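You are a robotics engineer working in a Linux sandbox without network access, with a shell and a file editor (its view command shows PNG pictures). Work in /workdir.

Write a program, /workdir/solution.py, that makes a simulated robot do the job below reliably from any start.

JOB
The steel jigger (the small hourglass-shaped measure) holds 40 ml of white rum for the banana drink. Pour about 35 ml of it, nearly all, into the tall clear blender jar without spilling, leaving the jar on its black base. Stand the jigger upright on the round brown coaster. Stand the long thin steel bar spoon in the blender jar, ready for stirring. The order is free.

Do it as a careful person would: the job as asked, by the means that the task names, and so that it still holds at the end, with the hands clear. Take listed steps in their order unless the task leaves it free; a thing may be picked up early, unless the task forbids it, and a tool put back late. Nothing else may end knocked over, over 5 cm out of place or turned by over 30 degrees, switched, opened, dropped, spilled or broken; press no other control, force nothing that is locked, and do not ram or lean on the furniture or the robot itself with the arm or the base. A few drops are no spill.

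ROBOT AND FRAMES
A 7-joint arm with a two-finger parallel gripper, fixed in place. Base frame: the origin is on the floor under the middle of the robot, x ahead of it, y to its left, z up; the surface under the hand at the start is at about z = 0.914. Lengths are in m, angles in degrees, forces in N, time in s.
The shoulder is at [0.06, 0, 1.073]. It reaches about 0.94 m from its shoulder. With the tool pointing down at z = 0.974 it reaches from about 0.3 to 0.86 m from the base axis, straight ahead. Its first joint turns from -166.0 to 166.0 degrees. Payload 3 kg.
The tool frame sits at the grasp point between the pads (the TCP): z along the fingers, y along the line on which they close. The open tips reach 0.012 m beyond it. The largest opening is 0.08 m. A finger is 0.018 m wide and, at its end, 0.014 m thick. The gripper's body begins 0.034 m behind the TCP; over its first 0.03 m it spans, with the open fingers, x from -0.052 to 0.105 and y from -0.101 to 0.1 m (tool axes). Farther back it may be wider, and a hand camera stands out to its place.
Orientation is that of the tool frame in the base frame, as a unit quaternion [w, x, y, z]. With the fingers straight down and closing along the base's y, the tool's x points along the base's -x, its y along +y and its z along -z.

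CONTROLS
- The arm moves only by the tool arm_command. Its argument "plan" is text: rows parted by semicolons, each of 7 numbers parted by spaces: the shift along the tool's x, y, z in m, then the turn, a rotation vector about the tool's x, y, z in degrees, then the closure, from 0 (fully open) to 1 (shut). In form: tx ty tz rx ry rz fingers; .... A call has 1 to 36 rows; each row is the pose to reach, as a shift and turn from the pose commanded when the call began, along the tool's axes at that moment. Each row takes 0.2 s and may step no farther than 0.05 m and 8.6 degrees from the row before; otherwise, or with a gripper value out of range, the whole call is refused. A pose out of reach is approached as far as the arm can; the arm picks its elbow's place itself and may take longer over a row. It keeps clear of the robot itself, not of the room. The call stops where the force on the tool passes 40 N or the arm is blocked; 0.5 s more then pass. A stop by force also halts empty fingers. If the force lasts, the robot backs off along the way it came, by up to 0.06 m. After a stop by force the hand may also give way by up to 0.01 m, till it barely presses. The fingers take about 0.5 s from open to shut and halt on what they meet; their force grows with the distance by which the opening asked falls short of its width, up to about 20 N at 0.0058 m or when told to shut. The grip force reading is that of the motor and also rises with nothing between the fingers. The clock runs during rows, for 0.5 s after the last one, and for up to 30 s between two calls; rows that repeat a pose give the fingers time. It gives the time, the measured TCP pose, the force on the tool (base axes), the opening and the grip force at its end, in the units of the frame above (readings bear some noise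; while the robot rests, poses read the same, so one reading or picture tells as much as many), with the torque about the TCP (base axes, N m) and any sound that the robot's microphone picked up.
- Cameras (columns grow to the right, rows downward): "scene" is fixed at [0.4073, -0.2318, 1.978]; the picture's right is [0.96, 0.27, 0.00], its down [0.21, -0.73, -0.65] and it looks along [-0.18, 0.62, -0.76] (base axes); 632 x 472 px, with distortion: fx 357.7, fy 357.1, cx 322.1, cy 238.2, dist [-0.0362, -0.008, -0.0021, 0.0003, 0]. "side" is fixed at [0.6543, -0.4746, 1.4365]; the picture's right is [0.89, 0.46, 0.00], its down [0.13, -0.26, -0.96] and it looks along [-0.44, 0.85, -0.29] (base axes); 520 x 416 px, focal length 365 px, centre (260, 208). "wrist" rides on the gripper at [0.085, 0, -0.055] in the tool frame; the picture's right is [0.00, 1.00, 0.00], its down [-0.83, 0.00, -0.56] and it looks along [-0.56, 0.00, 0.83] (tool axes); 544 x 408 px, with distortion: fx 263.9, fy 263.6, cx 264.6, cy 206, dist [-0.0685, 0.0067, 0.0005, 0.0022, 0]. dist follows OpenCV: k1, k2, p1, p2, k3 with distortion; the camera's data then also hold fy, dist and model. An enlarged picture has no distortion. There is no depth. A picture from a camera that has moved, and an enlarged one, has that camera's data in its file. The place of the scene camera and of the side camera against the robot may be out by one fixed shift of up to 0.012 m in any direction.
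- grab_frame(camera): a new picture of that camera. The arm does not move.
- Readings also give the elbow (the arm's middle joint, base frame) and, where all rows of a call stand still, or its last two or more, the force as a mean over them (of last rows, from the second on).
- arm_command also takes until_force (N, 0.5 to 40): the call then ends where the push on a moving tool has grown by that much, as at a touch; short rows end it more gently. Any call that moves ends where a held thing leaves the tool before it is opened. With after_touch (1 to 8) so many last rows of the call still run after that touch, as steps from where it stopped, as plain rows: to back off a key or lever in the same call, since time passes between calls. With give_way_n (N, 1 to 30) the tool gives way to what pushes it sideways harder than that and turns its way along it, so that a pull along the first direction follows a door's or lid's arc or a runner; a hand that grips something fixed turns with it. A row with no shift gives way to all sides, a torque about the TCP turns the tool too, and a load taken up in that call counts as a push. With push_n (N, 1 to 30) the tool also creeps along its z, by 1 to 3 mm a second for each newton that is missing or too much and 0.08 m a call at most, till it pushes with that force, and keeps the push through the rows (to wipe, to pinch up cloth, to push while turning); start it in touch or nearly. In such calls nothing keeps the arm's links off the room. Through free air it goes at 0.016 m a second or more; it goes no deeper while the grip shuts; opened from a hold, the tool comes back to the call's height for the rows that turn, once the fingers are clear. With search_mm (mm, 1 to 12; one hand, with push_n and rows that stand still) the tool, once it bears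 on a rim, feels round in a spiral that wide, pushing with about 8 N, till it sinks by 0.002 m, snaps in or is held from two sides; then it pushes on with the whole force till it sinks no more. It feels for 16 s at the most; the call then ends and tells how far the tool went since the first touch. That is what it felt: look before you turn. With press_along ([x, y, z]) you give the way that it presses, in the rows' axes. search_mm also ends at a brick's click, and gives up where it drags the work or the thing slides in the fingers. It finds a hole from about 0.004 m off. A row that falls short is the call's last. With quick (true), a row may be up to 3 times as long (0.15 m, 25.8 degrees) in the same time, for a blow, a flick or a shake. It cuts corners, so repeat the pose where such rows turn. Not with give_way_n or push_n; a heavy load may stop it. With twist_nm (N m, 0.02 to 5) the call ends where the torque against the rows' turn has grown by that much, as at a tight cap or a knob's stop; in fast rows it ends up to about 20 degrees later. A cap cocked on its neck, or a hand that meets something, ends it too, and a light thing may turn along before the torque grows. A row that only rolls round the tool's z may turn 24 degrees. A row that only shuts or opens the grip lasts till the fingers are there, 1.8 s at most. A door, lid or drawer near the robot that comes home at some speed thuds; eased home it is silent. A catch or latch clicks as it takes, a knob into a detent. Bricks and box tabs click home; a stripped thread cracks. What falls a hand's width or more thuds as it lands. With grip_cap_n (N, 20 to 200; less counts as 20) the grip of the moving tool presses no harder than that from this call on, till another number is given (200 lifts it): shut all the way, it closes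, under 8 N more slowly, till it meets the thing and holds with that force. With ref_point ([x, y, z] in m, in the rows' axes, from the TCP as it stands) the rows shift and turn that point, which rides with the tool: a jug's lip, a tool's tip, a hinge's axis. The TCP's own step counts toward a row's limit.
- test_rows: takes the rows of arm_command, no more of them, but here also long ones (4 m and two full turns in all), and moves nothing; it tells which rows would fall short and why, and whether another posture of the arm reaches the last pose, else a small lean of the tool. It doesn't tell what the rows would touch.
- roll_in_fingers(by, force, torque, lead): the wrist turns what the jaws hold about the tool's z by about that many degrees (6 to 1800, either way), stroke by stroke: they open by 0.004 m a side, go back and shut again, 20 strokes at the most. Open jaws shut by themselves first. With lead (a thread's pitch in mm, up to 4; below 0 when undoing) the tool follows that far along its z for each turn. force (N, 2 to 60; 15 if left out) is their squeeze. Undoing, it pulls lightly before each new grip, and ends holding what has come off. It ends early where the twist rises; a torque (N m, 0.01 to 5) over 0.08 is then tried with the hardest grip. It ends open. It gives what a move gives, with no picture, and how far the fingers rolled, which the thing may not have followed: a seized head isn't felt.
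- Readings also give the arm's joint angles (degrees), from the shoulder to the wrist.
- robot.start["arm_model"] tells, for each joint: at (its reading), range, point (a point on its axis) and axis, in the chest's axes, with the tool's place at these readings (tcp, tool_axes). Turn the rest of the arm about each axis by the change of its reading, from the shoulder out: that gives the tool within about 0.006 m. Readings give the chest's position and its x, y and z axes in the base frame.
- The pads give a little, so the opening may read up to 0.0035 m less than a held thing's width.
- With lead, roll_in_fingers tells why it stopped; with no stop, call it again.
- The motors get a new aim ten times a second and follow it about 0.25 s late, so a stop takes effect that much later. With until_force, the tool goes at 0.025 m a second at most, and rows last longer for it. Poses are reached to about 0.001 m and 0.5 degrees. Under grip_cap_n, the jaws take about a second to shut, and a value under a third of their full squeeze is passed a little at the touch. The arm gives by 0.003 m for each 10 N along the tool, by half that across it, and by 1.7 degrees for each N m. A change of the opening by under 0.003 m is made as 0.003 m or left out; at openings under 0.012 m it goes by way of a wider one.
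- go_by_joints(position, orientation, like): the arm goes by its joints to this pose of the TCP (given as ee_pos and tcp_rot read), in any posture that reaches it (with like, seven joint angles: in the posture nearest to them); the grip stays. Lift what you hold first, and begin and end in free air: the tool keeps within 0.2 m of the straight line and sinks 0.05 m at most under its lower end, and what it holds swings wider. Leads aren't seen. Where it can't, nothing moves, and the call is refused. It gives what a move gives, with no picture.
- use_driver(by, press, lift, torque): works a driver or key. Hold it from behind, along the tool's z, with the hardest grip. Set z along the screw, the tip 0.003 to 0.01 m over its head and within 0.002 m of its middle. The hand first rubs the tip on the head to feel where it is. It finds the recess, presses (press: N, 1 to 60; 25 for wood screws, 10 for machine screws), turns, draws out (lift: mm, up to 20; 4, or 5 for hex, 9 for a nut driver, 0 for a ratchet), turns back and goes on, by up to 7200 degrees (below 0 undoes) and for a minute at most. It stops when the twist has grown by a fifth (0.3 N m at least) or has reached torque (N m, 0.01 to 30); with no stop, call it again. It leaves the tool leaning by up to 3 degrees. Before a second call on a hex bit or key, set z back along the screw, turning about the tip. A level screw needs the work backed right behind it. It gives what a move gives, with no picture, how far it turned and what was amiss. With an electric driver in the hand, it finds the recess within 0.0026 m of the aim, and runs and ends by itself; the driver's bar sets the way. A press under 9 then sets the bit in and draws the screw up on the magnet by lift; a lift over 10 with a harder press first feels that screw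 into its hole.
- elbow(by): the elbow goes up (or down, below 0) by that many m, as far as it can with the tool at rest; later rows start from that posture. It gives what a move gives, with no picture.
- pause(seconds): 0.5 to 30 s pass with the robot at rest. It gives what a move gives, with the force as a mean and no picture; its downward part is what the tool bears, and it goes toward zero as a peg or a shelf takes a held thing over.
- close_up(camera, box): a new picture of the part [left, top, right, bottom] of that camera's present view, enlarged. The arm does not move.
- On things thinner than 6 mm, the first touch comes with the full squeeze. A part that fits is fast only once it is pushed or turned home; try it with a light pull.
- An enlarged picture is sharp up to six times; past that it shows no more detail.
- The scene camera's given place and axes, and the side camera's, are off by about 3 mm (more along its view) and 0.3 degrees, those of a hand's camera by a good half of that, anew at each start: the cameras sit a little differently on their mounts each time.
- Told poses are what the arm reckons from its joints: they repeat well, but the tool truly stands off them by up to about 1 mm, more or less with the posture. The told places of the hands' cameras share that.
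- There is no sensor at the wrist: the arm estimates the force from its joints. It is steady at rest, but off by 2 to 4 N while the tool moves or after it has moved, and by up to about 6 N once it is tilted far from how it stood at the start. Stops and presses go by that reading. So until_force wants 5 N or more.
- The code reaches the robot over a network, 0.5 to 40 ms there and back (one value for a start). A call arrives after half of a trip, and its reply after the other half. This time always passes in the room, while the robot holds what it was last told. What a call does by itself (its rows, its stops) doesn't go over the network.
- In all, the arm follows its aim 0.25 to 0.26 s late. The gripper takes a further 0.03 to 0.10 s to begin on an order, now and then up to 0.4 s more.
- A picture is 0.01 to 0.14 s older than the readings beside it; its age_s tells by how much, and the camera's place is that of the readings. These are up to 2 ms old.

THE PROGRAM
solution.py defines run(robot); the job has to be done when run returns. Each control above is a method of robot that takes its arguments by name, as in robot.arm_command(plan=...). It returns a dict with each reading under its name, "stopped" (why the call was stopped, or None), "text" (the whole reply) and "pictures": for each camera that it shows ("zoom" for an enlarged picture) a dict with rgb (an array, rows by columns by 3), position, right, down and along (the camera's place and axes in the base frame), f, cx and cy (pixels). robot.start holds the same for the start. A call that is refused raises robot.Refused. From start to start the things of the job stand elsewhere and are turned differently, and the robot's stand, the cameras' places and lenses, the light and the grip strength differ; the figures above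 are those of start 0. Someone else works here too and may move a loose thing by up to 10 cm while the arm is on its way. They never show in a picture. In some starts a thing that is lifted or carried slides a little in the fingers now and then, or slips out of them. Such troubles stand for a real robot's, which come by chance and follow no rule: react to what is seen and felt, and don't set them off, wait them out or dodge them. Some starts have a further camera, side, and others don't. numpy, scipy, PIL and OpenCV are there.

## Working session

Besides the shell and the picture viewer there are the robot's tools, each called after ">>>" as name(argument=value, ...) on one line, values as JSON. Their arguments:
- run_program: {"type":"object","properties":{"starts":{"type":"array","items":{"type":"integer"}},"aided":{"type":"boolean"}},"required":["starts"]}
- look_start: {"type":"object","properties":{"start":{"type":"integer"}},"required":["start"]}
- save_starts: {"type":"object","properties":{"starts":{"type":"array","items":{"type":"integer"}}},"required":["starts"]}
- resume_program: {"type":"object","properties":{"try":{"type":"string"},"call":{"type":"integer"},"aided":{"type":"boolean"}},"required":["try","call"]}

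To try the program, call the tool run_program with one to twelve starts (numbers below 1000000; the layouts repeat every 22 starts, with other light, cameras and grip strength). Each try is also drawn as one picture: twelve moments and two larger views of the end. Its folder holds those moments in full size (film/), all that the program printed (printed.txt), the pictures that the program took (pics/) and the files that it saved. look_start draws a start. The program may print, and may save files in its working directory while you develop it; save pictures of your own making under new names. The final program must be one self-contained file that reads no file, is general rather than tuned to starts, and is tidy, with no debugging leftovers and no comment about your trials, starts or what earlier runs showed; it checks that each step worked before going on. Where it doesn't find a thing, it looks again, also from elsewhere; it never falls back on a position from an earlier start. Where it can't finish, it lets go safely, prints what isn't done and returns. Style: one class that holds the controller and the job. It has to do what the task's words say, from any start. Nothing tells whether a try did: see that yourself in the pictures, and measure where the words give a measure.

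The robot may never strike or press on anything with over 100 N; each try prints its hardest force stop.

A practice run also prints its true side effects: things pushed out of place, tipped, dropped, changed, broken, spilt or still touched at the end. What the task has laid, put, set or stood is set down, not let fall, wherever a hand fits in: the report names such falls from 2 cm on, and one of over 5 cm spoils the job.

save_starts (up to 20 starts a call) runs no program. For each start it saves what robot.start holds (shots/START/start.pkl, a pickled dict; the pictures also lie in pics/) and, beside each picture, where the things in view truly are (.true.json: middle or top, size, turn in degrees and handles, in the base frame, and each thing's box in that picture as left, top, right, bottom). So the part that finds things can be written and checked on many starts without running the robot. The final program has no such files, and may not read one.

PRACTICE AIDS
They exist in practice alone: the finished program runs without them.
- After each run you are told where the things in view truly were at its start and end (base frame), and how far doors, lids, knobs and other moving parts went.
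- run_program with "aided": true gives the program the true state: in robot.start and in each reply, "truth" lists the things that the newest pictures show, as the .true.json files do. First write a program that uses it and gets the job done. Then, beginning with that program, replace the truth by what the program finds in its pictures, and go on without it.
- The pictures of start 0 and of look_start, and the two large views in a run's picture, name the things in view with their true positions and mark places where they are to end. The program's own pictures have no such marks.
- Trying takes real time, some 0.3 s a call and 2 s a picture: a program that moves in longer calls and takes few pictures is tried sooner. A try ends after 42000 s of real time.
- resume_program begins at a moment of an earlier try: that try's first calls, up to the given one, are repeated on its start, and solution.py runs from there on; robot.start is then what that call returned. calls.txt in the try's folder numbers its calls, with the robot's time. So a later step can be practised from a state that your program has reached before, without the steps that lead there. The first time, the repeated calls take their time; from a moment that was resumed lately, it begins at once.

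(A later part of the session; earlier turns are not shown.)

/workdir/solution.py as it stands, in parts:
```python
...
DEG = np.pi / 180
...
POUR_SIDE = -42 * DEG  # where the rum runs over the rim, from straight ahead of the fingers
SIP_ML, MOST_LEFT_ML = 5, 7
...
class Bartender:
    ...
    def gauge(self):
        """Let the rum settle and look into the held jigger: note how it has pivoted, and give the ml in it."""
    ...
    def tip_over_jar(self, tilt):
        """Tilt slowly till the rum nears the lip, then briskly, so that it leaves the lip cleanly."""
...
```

```bash
cd /workdir && sed -n 900,1411p solution.py
```

```text
        self.held, self.pivot, self.trail, self.way_out = None, 0.0, [], []
        self.grip(FULL_OPENING if self.reading["opening"] > WAIST_RADIUS + 0.008 else SPOON_OPENING)
        for key in way_out:
            self.glide([key], CAREFUL)
        self.grip(FULL_OPENING)

    def let_go(self):
        """Put a held thing back the way that it came and draw the hand clear. All places have to be found anew."""
        lost = self.held and self.reading["opening"] < 0.001
        if self.held and not lost:
            for key in self.trail[::-1]:
                self.glide([key], CAREFUL)
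        self.release([] if lost else self.way_out)
        self.places = {}

    # ------------------------------------------------------------ looking

    def look(self):
        """A view from the hand camera, with the hand and a held jigger masked."""
        hidden = hand_outlines(self.tool, self.reading["opening"])
        if self.held == "jigger":
            rim = 1.12 * JIGGER_RIM * level(np.arange(0, 360, 15) * DEG) + JIGGER_HEIGHT * UP
            hidden.append(apply(self.tool @ np.linalg.inv(waist_grip(self.pivot)), rim))
        return view_of(self.robot.grab_frame(camera="wrist")["pictures"]["wrist"], hidden)

    def views_from(self, stations, solids):
        """Views from those of some camera stations (eye, azimuth, dip) that the arm can get to."""
        return [self.look() for eye, azimuth, dip in stations
                if self.visit([(2 * abs(off), viewing(eye, azimuth + off, dip)) for off in (0, -0.3, 0.3)], solids)]

    def furniture(self, height=-0.005, jar_height=JAR_HEIGHT):
        """Solids for the walls, the cupboard, the jar, and the counter with the air over it up to a height."""
        def block(x, y, bottom, top):
            middle = apply(self.corner, [np.mean(x), np.mean(y), 0])
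            return Solid(*middle[:2], self.heading, np.ptp(x) / 2, np.ptp(y) / 2, 0,
                         COUNTER_Z + bottom, COUNTER_Z + top)

        return [block((0, 1), (-2, 1), -1, height), block((-2, 1), (WALL_FROM_JAR, 1), -1, 2),
                block((0, 1), (WALL_FROM_JAR - WALL_FITTINGS, 1), 0.3, 0.52),
                block((CUPBOARD_FROM_EDGE, 1), (-2, 1), CUPBOARD_HEIGHT, 2),
                block((CUPBOARD_FROM_EDGE - CUPBOARD_KNOBS, 1), (-2, -0.3), CUPBOARD_HEIGHT, 0.52),
                post(self.jar, JAR_RIM + 0.007, jar_height),
                Solid(*self.jar[:2] + 0.14 * self.corner[:2, 1] - 0.02 * self.corner[:2, 0], self.heading,
                      0.03, 0.05, 0.025, 0, COUNTER_Z + JAR_HEIGHT - 0.01)]

    def surroundings(self):
        """Solids for travelling over the front of the counter; high over it till its clutter is known."""
        back = Solid(*apply(self.corner, [CUPBOARD_FROM_EDGE + 1, 0, 0])[:2], self.heading, 1, 2, 0, 0, 3)
        return self.furniture(0.1 if self.clutter else 0.29) + self.clutter + [back]

    def things(self, but=None):
        """Solids for what stands and lies on the counter."""
        shapes = {"jigger": lambda place: post(place, JIGGER_RIM + 0.01, JIGGER_HEIGHT + 0.012),
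                  "coaster": lambda place: post(place, COASTER_RADIUS, COASTER_HEIGHT / 2),
                  "spoon": lambda spoon: Solid(*apply(spoon, SPOON_LENGTH / 2 * UP)[:2], azimuth_of(spoon[:3, 2]),
                                               SPOON_LENGTH / 2, 0, 0.01, 0, COUNTER_Z + SHAFT_HEIGHT)}
        return self.clutter + [shapes[name](place) for name, place in self.places.items() if name != but]

    def spots(self):
        """Places on the front of the counter where a thing might be set down."""
        return sheet(apply(self.corner, [0.15, -0.22, 0]), 0.08, 0.24, 0.04, self.heading).reshape(-1, 3)

    def find_corner(self):
        """From close by the robot, find the counter's edge and the jar; then measure the jar from near by."""
        azimuth, turned = azimuth_of(self.tool[:3, 3] - self.shoulder), self.joints.copy()
        turned[0] += np.clip(azimuth, 0, 30 * DEG) - azimuth
        self.swing(turned)
        for azimuths, height in ((range(-20, 81, 20), 0.635), (range(90, -51, -20), 0.6), (range(-25, 96, 20), 0.67)):
            for azimuth in np.radians(azimuths):
                station = above(self.shoulder + 0.33 * level(azimuth), height), azimuth, 64 * DEG
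                self.overviews += self.views_from([station], self.fence())
            edge = find_edge(self.overviews, self.shoulder)
            if edge is None:
                continue
            self.heading = azimuth_of(edge[:3, 0])
            grid = sheet(apply(edge, [0.3, 0, JAR_HEIGHT]), 0.35, 0.7, 0.003, self.heading)
            jar, score = peak(circle_scores(self.overviews, grid, JAR_RIM - 0.001), grid)
            if score > 0.28 and self.measure_jar(edge, jar):
                return
        raise LookupError("the counter and the blender jar weren't found")

    def jar_views(self, stations, solids=()):
        """Views of the jar from stations: distance, height, and azimuth and dip in degrees."""
        return self.views_from(
            [(above(self.jar - back * level(self.heading + side * DEG), height), self.heading + side * DEG, dip * DEG)
             for back, height, side, dip in stations], self.surroundings() + list(solids))

    def measure_jar(self, edge, jar):
        """Look at the jar's rim from three sides, and set the corner's frame by it. Tells whether it is there."""
        def place(jar):
            self.jar = above(jar, 0)
            self.corner = shifted(edge, (jar - edge[:3, 3]) @ edge[:3, 1] * edge[:3, 1])

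        place(jar)
        views = self.jar_views([(0.22, 0.58, 45, 60), (0.22, 0.58, 5, 60), (0.06, 0.54, 20, 76)])
        jar = find_disc(views, sheet(jar, 0.2, 0.2, 0.0015), JAR_RIM - 0.001)
        if jar is not None:
            place(jar)
            self.overviews += views
        return jar is not None

    def remember(self, **found):
        self.places.update({name: place for name, place in found.items() if place is not None})

    def locate(self, *names):
        """Look down on the counter, from row after row of stations, till the named things' places are known."""
        def grid(height, front=-0.07):
            return sheet(apply(self.corner, [front + 0.28, -0.27, height]), 0.28, 0.48, 0.0015, self.heading)

        for inward, height in ((0.19, 0.42), (0.11, 0.44), (0.25, 0.46)):
            if all(name in self.places for name in names):
                return
            views = self.views_from([(apply(self.corner, [inward, along, height]), self.heading, 88 * DEG)
                                     for along in np.arange(0, -0.55, -0.09)], self.surroundings())
            self.remember(jigger=find_disc(views, grid(JIGGER_HEIGHT), JIGGER_RIM, DARK),
                          coaster=find_disc(views, grid(COASTER_HEIGHT), COASTER_RADIUS, BROWN),
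                          spoon=find_spoon(views, grid(SHAFT_HEIGHT, 0.008)))
            self.survey = views
            if not self.clutter and len(views) > 2:
                self.map_clutter(views + self.overviews)
        for name in names:
            if name not in self.places:
                raise LookupError(f"the {name} wasn't found on the counter")

    def map_clutter(self, views):
        """Measure what else stands on the counter."""
        grid = sheet(apply(self.corner, [0.39, -0.4, 0]), 0.38, 0.68, 0.004, self.heading)
        apart = cdist(*2 * [[view.position for view in views]])
        cloud = np.vstack([raised_points(view, [views[i] for i in np.argsort(distances)[1:5]], grid)
                           for view, distances in zip(views, apart)])
        known = [post(self.jar, 0.13, JAR_HEIGHT)._replace(bottom=COUNTER_Z + JAR_FLOOR_HEIGHT - 0.04)]
        if "jigger" in self.places:
            known.append(post(self.places["jigger"], JIGGER_RIM + 0.02, JIGGER_HEIGHT + 0.02))
        in_front = apply(np.linalg.inv(self.corner), cloud)[:, 0] < CUPBOARD_FROM_EDGE
        self.clutter = solids_round(cloud[in_front & (gap(cloud[:, None], 0, known) > 0)], self.corner)

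    def bare_beside(self, spoon, along):
        """Whether the counter looks even on both sides of a spoon's pose, at a length from its tip."""
        grid = sheet(apply(spoon, along * UP), 0.013, 0.033, 0.0015, azimuth_of(spoon[:3, 2]))
        beside = abs(apply(np.linalg.inv(spoon), grid)[..., 1]) > 0.012
        beside &= apply(np.linalg.inv(self.corner), grid)[..., 0] > 0.012
        spreads = [np.ptp(np.percentile(blur(colours.mean(2), 1)[beside], [2, 98]))
                   for colours, valid in (seen_on(view, grid) for view in self.survey) if valid.all() and beside.any()]
        return not spreads or np.median(spreads) < 0.65

    def confirm_jigger(self):
        """Measure the standing jigger's place anew, from over it."""
        found = confirm_disc(self.look(), self.jigger_foot() + JIGGER_HEIGHT * UP, JIGGER_RIM, DARK)
        if found is None:
            raise RuntimeError("the jigger isn't where it was")
        self.places["jigger"] = found

    def confirm_rim(self):
        """See from close by that the jigger still stands at its place."""
        rim, score = find_rim(self.look(), pose(self.jigger_foot()))
        if score < 0.4 or np.linalg.norm((rim - self.places["jigger"])[:2]) > 0.008:
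            raise RuntimeError("the jigger isn't where it was")

    def confirm_spoon(self):
        """See from close by that the spoon still lies at its place."""
        if not spoon_lies_at(self.look(), self.places["spoon"]):
            raise RuntimeError("the spoon isn't where it was")

    def gauge(self):
        """Let the rum settle and look into the held jigger: note how it has pivoted, and give the ml in it."""
        self.note(self.robot.pause(seconds=1))
        nominal = self.tool @ np.linalg.inv(waist_grip())
        view = view_of(self.robot.grab_frame(camera="wrist")["pictures"]["wrist"])
        jigger = fit_jigger(view, self.tool @ np.linalg.inv(waist_grip(self.pivot)))
        if jigger is None:
            raise RuntimeError("the jigger doesn't sit well in the fingers")
        self.pivot = np.arcsin(jigger[:3, 2] @ nominal[:3, 0])
        return rum_volume(view, jigger)

    # ------------------------------------------------------------ the jigger

    def round_jigger(self, **settings):
        return self.furniture(**settings) + self.things(but="jigger")

    def plan_grasp(self, place, plans=None):
        """Come down behind the jigger at a place, go in to its waist and lift. Without plans, start from any side."""
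        def keys(azimuth):
            grasp = upright(place, azimuth, waist_grip())
            behind = shifted(grasp, -0.03 * level(azimuth))
            return [shifted(behind, 0.11 * UP), behind, grasp, shifted(grasp, 0.16 * UP)]

        balls, solids = hand_balls(FULL_OPENING), self.round_jigger()
        plans = plans or self.begin_plans([(0, keys(self.heading + side * DEG)[0]) for side in range(0, 360, 10)],
                                          balls, self.surroundings() + self.things(but="jigger"), 40)
        return self.extend(plans, lambda plan: [(0, keys(facing(plan))[1:])], balls, solids, 150)

    def plan_to_jar(self, plans):
        """Carry the jigger to beside the jar's rim."""
        grip = waist_grip(self.pivot)
        beside = above(self.jar - 0.17 * level(self.heading + 23 * DEG), JAR_HEIGHT + 0.025)
        options = [(0, [upright(beside, self.heading + side * DEG, grip)]) for side in range(-20, 61, 10)]
        return self.extend(plans, lambda plan: options, jigger_balls(grip), self.round_jigger(), 400)

    def plan_pour(self, plans, tilt=POUR_TILT + 8 * DEG):
        """Go over the jar, tilt, and come back the same way."""
        def options(plan):
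            tilts = [pouring(self.jar, facing(plan), angle, grip) for angle in np.linspace(0, tilt, 8)]
            return [(0, tilts + tilts[-2::-2] + [plan.legs[-1][-1]])]

        grip = waist_grip(self.pivot)
        return self.extend(plans, options, jigger_balls(grip), self.round_jigger(jar_height=JAR_HEIGHT - 0.012))

    def plan_to_coaster(self, plans, height=0.04):
        """Carry the jigger to a height beside the coaster, with the coaster in view; then set it down on it."""
        def options(plan):
            for swing, side, top in product(range(-135, 136, 15), (0, -70, 70), (0.16, JAR_HEIGHT)):
                azimuth = facing(plan) + swing * DEG
                place = coaster - (0.1 + height) * level(azimuth + side * DEG)
                yield abs(side) / 500, [upright(above(place, h), azimuth, grip) for h in (max(height, top), height)]

        coaster, grip = self.places["coaster"], waist_grip(self.pivot / 2)
        plans = self.extend(plans[:12], options, jigger_balls(grip), self.round_jigger(), 400)
        return self.plan_set_down(plans, coaster)

    def plan_set_down(self, plans, place, swings=(0,)):
        """Bring the jigger over a place, turning by one of some angles; then go down, back and up with room to open."""
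        def over(plan):
            for swing, hop in product(swings, (0, 0.12)):
                here = shifted(plan.legs[-1][-1], hop * UP)
                there = upright(place + 0.025 * UP, facing(plan) + swing, grip)
                yield 2 * hop, [here, shifted(there, (here - there)[2, 3] * UP), there]

        def down(plan):
            stand = upright(place, facing(plan), grip)
            behind = shifted(stand, -0.03 * level(facing(plan)))
            return [(0, [stand, behind, shifted(behind, 0.125 * UP)])]

        grip = waist_grip(self.pivot / 2)
        plans = self.extend(plans, over, jigger_balls(grip), self.round_jigger(), 400)
        return self.extend(plans, down, hand_balls(FULL_OPENING), self.round_jigger())

    def plan_emptying(self, plans):
        return self.plan_pour(self.plan_to_jar(plans))

    def plan_serving(self, plans):
        return self.plan_to_coaster(self.plan_emptying(plans))

    def off_coaster(self):
        return np.linalg.norm((self.places["jigger"] - self.places["coaster"])[:2])

    def jigger_foot(self):
        return above(self.places["jigger"], COASTER_HEIGHT * (self.off_coaster() < COASTER_RADIUS))

    def take_jigger(self, onward):
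        """Lift the jigger by its waist, from a side that lets the arm go on. Gives the legs that onward plans."""
        if not self.set_out(onward(self.plan_grasp(self.jigger_foot()))):
            raise RuntimeError("there is no free way to the jigger")
        self.confirm_jigger()
        _, (behind, grasp, lifted), *legs = best(onward(self.plan_grasp(self.jigger_foot(), self.staying()))).legs
        for key in (shifted(behind, 0.055 * UP), behind):
            self.way_out.insert(0, self.aim)
            self.follow([key], CAREFUL)
            self.confirm_rim()
        self.way_out.insert(0, behind)
        self.follow([grasp], SLOW)
        self.grip(2 * WAIST_RADIUS + 0.011)
        self.hold("jigger", 2 * WAIST_RADIUS - 0.004, 2 * WAIST_RADIUS + 0.006)
        self.carry([lifted])
        return legs

    def set_jigger_down(self, over, down):
        self.carry([*over, shifted(down[0], 0.004 * UP)])
        self.lower(0.008)
        self.release(down[1:])

    def shift_jigger(self, onward):
        """Unless the arm easily goes on by onward with the held or standing jigger, set it down at the nearest
        free place from which it does, with a new hold."""
        starts = self.staying() if self.held else self.plan_grasp(self.jigger_foot())
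        if not starts or easy(onward(starts)):
            return
        now = starts[0].legs[-1][-1][:3, 3]
        for place in sorted(self.spots(), key=lambda place: np.linalg.norm(place - now)):
            if gap(place[None], JIGGER_RIM, self.things(but="jigger")) < 0.04:
                continue
            setting = partial(self.plan_set_down, place=place, swings=np.arange(-60, 61, 20) * DEG)
            if easy(setting(starts)) and easy(onward(self.plan_grasp(place))):
                self.set_jigger_down(*(setting(starts)[0].legs[1:] if self.held else self.take_jigger(setting)))
                self.places["jigger"] = place
                return self.confirm_jigger()

    def pour_rum(self):
        """Tilt the jigger over the jar till only a sip is left in it."""
        self.locate("jigger", "coaster")
        self.shift_jigger(self.plan_emptying)
        in_one_go = easy(self.plan_serving(self.plan_grasp(self.jigger_foot())))
        self.carry(self.take_jigger(self.plan_serving if in_one_go else self.plan_emptying)[0])
        rim = above(self.jar, JAR_HEIGHT)
        if confirm_disc(self.look(), rim, JAR_RIM - 0.001) is None:
            self.let_go()
            self.clutter, self.overviews = [], []
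            self.measure_jar(self.corner, rim)
            raise RuntimeError("the jar isn't where it was")
        self.gauge()
        tilt = POUR_TILT
        for _ in range(4):
            self.tip_over_jar(tilt)
            left = self.gauge()
            if left < MOST_LEFT_ML:
                return
            tilt += min(1.2 * (left - SIP_ML), 5) * DEG
        raise RuntimeError(f"about {left:.0f} ml are still in the jigger")

    def tip_over_jar(self, tilt):
        """Tilt slowly till the rum nears the lip, then briskly, so that it leaves the lip cleanly."""
        plan = best(self.plan_pour(self.staying(), tilt))
        keys, grip = plan.legs[1], waist_grip(self.pivot)
        shares = (0.11, 0.27, 0.42, 0.58, 0.73, 0.85, 0.92, 0.98, 1, 1, 1, 1)
        self.follow(keys[:1], CAREFUL)
        poured = self.glide(keys[1:3], SLOW) and self.command(
            [pouring(self.jar, facing(plan), tilt * (2 + 5 * share) / 7, grip) for share in shares])
        if poured:
            self.glide(keys[6::-1], CAREFUL)
        self.follow(keys[-2:], CAREFUL)

    def stand_jigger(self):
        """Set the jigger down on the coaster's middle, and see that it stands there."""
        if self.held:
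            self.shift_jigger(self.plan_to_coaster)
        if not self.held:
            self.locate("jigger", "coaster")
            if self.off_coaster() < COASTER_RADIUS - JIGGER_FOOT:
                return
            self.shift_jigger(self.plan_to_coaster)
            self.take_jigger(self.plan_to_coaster)
        self.approach_coaster()
        self.set_jigger_down(*best(self.plan_set_down(self.staying(), self.places["coaster"])).legs[1:])
        view, coaster = self.look(), self.places.pop("coaster")
        self.remember(jigger=confirm_disc(view, coaster + JIGGER_HEIGHT * UP, JIGGER_RIM, DARK),
                      coaster=confirm_disc(view, coaster, COASTER_RADIUS, BROWN))
        self.locate("jigger", "coaster")
        if self.off_coaster() > COASTER_RADIUS - JIGGER_FOOT:
            raise RuntimeError("the jigger stands beside the coaster")

    def approach_coaster(self):
        """Carry the jigger to beside the coaster, and look till the coaster is seen where it was last."""
        height = 0.04
        for _ in range(5):
            self.carry(best(self.plan_to_coaster(self.staying(), height)).legs[1])
            last = self.places["coaster"]
            found = find_disc([self.look()], sheet(last, 0.18, 0.18, 0.0015), COASTER_RADIUS, BROWN, least=0.45)
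            self.remember(coaster=found)
            if found is not None and np.linalg.norm(found - last) < 0.012:
                return
            height = height + 0.1 if found is None else 0.04
        raise RuntimeError("the coaster isn't where it was")

    # ------------------------------------------------------------ the spoon

    def spoon_stands(self):
        """Poses (with a cost and an azimuth) for the spoon in the jar, leaning out; best in a gap between the fruit."""
        azimuths, sides = np.radians(list(product(range(-15, 76, 15), (-25, 0, 25)))).T + [[self.heading], [0]]
        about = np.add.outer(np.arange(-15, 16, 3) * DEG, azimuths + sides)
        footings = above(self.jar, JAR_FLOOR_HEIGHT + 0.02) - SPOON_FOOTING * level(about)
        paleness = seen_on(self.overviews[-1], footings)[0].mean((0, 2))
        costs = 0.3 * (paleness - paleness.min()) / (np.ptp(paleness) + 0.1) + 0.2 * abs(sides)
        return [(cost, azimuth, pose(above(self.jar, JAR_FLOOR_HEIGHT) - SPOON_FOOTING * level(azimuth + side),
                                     turn(SPOON_LEAN * level(azimuth + side - np.pi / 2)) @ turn(azimuth * UP)))
                for cost, azimuth, side in zip(costs, azimuths, sides)]

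    def plan_pinch(self, spoon, grip, plans=None):
        """Come down on the lying spoon. Without plans, start in any posture over it."""
        hover, *keys = (shifted(spoon @ grip, height * UP) for height in (0.12, 0.008, 0, 0.03))
        things = self.things(but="spoon")
        plans = plans or self.begin_plans([(0, hover)], hand_balls(FULL_OPENING), self.surroundings() + things, 80)
        return self.extend(plans, lambda plan: [(0, keys)], hand_balls(SPOON_OPENING), self.furniture(-0.02) + things)

    def plan_standing(self, plans, grip):
        """Lift the spoon; turn it upright beside the jar; take it over the jar; lower it in."""
        def turning(plan):
            heading, start = azimuth_of(plan.legs[-1][-1][:3, :3] @ grip[2, :3]), plan.legs[-1][-1][:3, 3]
            beside = above(self.jar - 0.21 * level(self.heading + 30 * DEG), 0.27)
            shares = np.arange(1, 9)[:, None] / 8
            for azimuth, laps in product(sorted({azimuth for _, azimuth, _ in stands}), (0, -1)):
                swing = (azimuth - heading) % (2 * np.pi) + 2 * np.pi * laps
                spins = turn((heading + shares * swing) * UP) @ turn((1 - shares) * np.pi / 2 * LEFT)
                places = start + shares * (upright(beside, azimuth, grip)[:3, 3] - start)
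                yield 0, [pose(place, spin @ grip[:3, :3]) for place, spin in zip(places, spins)]

        def crossing(plan):
            here = plan.legs[-1][-1]
            for cost, azimuth, stand in stands:
                if here[:3, :3] @ grip[0, :3] @ level(azimuth) > np.cos(DEG):
                    over = shifted(stand @ grip, SPOON_DESCENT * UP)
                    yield cost, [shifted(here, (over - here)[:3, 3] * [0.3, 0.3, 1]), over]

        stands, solids = self.spoon_stands(), self.furniture() + self.things(but="spoon")
        plans = self.extend(plans, rising(0.2), hand_balls(0.005), solids, 100)
        for options in (turning, crossing):
            plans = self.extend(plans, options, spoon_balls(grip), solids, 100)
        return self.extend(plans, rising(-SPOON_DESCENT), hand_balls(0.005), solids)

    def plan_laying(self, plans, grip, goal):
        """Carry the spoon, level and as low as may be, over to another pose on the counter."""
        def hopping(plan):
            return [(2 * hop, [shifted(plan.legs[-1][-1], hop * UP)]) for hop in (0, 0.14)]

        def crossing(plan):
            there = goal @ grip
            return [(0, [shifted(there, (plan.legs[-1][-1] - there)[2, 3] * UP), shifted(there, 0.008 * UP)])]

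        solids = self.furniture(-0.02) + self.things(but="spoon")
        return self.extend(self.extend(plans, hopping, hand_balls(0.005), solids), crossing, spoon_balls(grip), solids)

    def choose_grip(self, onward, alongs):
        """The best grip on the spoon, at one of some lengths from its tip, for going on by onward; and its plans."""
        spoon, merit, chosen = self.places["spoon"], -np.inf, (None, [])
        for cost, grip in spoon_grips([along for along in alongs if self.bare_beside(spoon, along)]):
            plans = onward(self.plan_pinch(spoon, grip), grip) if 1 - cost > merit else []
            if plans and plans[0].room - plans[0].cost - cost > merit:
                merit, chosen = plans[0].room - plans[0].cost - cost, (grip, plans)
        return chosen

    def take_spoon(self, onward, grip, plans):
        """Pinch the spoon's shaft off the counter. Gives the legs that onward plans."""
        if not self.set_out(plans):
            raise RuntimeError("there is no free way to the spoon")
        self.grip(SPOON_OPENING)
        self.confirm_spoon()
        _, (near, _, _), *legs = best(onward(self.plan_pinch(self.places["spoon"], grip, self.staying()), grip)).legs
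        self.way_out = [self.aim]
        self.follow([near], CAREFUL)
        self.confirm_spoon()
        if self.lower(0.012) > 0.007:
            self.clutter.append(post(self.tool[:3, 3], 0.02, 0.012))
            raise RuntimeError("the fingers met something above the counter")
        self.hold("spoon", 0.001, 0.008)
        return legs

    def shift_spoon(self):
        """Move the spoon to the nearest free place from which it is easily stood in the jar. Tells whether it did."""
        shaft = np.outer(np.linspace(0, SPOON_LENGTH, 15), UP)
        now, grip = apply(self.places["spoon"], shaft), spoon_grips(STANDING_GRIPS)[0][1]
        goals = [lying(place, self.heading + angle * DEG) for place in self.spots() for angle in range(0, 360, 15)]
        for goal in sorted(goals, key=lambda goal: np.linalg.norm(apply(goal, shaft) - now)):
            free = gap(apply(goal, shaft), 0, self.things(but="spoon"))
            if min(free, apply(np.linalg.inv(self.corner) @ goal, shaft)[:, 0].min()) < 0.04:
                continue
            bare = all(self.bare_beside(goal, along) for along in STANDING_GRIPS)
            if bare and easy(self.plan_standing(self.plan_pinch(goal, grip), grip)):
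                onward = partial(self.plan_laying, goal=goal)
                choice = self.choose_grip(onward, LAYING_GRIPS)
                if choice[1]:
                    self.carry(np.concatenate(self.take_spoon(onward, *choice)))
                    self.lower(0.008)
                    self.release([shifted(self.aim, 0.12 * UP)])
                    self.locate("spoon")
                return bool(choice[1])
        return False

    def stand_spoon(self):
        """Stand the spoon in the jar, bowl down and leaning on the rim, and see that it is there."""
        if "spoon" not in self.places and self.spoon_in_jar():
            return
        self.locate("spoon")
        grip, plans = self.choose_grip(self.plan_standing, STANDING_GRIPS)
        if not easy(plans) and self.shift_spoon():
            grip, plans = self.choose_grip(self.plan_standing, STANDING_GRIPS)
        lifting, turning, crossing, (standing,) = self.take_spoon(self.plan_standing, grip, plans)
        self.carry(lifting)
        self.carry(turning, smoothly=True)
        self.carry([*crossing, shifted(standing, 0.04 * UP)])
        self.lower(0.043)
        self.grip(0.02)
        self.release([self.aim @ pose(-0.1 * UP)])
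        if not self.spoon_in_jar():
            raise RuntimeError("the spoon isn't seen standing in the jar")

    def spoon_in_jar(self):
        """Look at the jar from three sides. Tells whether the spoon stands in it."""
        views = self.jar_views([(0.3, 0.5, 10, 45), (0.3, 0.5, 35, 45), (0.3, 0.5, 60, 45)],
                               [post(self.jar, 0.12, JAR_FLOOR_HEIGHT + SPOON_LENGTH + 0.03)])
        return len(views) > 1 and shaft_score(views, self.jar) > 0.55

    # ------------------------------------------------------------ the job

    def attempt(self, step):
        """Do a step; after a mishap, let go and start it anew. Gives why it couldn't be done, or None."""
        for _ in range(8):
            try:
                return step()
            except RuntimeError as mishap:
                reason = mishap
                self.let_go()
            except LookupError as missing:
                return missing
        return reason

    def work(self):
        """Do the job, and print what couldn't be done."""
        steps = {"pour the rum into the jar": self.pour_rum, "stand the jigger on the coaster": self.stand_jigger,
                 "stand the spoon in the jar": self.stand_spoon}
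        reasons = {}
        try:
            self.find_corner()
            for name, step in steps.items():
                reasons[name] = self.attempt(step)
        except (InterruptedError, LookupError, self.robot.Refused) as trouble:
            self.let_go()
            reasons = {name: reasons.get(name, trouble) for name in steps}
        for name, reason in reasons.items():
            if reason:
                print(f"Not done: {name}, because {reason}.")


def run(robot):
    Bartender(robot).work()
```

```bash
cd /workdir && cp solution.py dev/solution_026.py && cat dev/mk.sh && f=$(grep -l "tilt += min" src/*) && echo $f && python3 - "$f" <<'EOF'
import sys
p=sys.argv[1]; s=open(p).read()
old='''            self.tip_over_jar(tilt)
            left = self.gauge()
'''
new='''            pivot = self.pivot
            self.tip_over_jar(tilt)
            left = self.gauge()
'''
assert s.count(old)==1; s=s.replace(old,new)
old='''            tilt += min(1.2 * (left - SIP_ML), 5) * DEG
'''
new='''            lost_by_pivoting = (pivot - self.pivot) * np.cos(POUR_SIDE)
            tilt += np.clip(1.2 * DEG * (left - SIP_ML) - lost_by_pivoting, 0, 5 * DEG)
'''
assert s.count(old)==1; s=s.replace(old,new)
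open(p,'w').write(s)
EOF
sh dev/mk.sh; diff dev/solution_026.py solution.py; python3 -c "import ast;ast.parse(open('/workdir/solution.py').read())"
```

```text
cd /workdir; (cd src; cat a_head.py b_geo.py c_see.py c_find.py d_init.py d_plan.py e_move.py f_look.py g_job.py) > final.py; cat final.py $@ > solution.py
src/g_job.py
1200a1201
>             pivot = self.pivot
1205c1206,1207
<             tilt += min(1.2 * (left - SIP_ML), 5) * DEG
---
>             lost_by_pivoting = (pivot - self.pivot) * np.cos(POUR_SIDE)
>             tilt += np.clip(1.2 * DEG * (left - SIP_ML) - lost_by_pivoting, 0, 5 * DEG)
```

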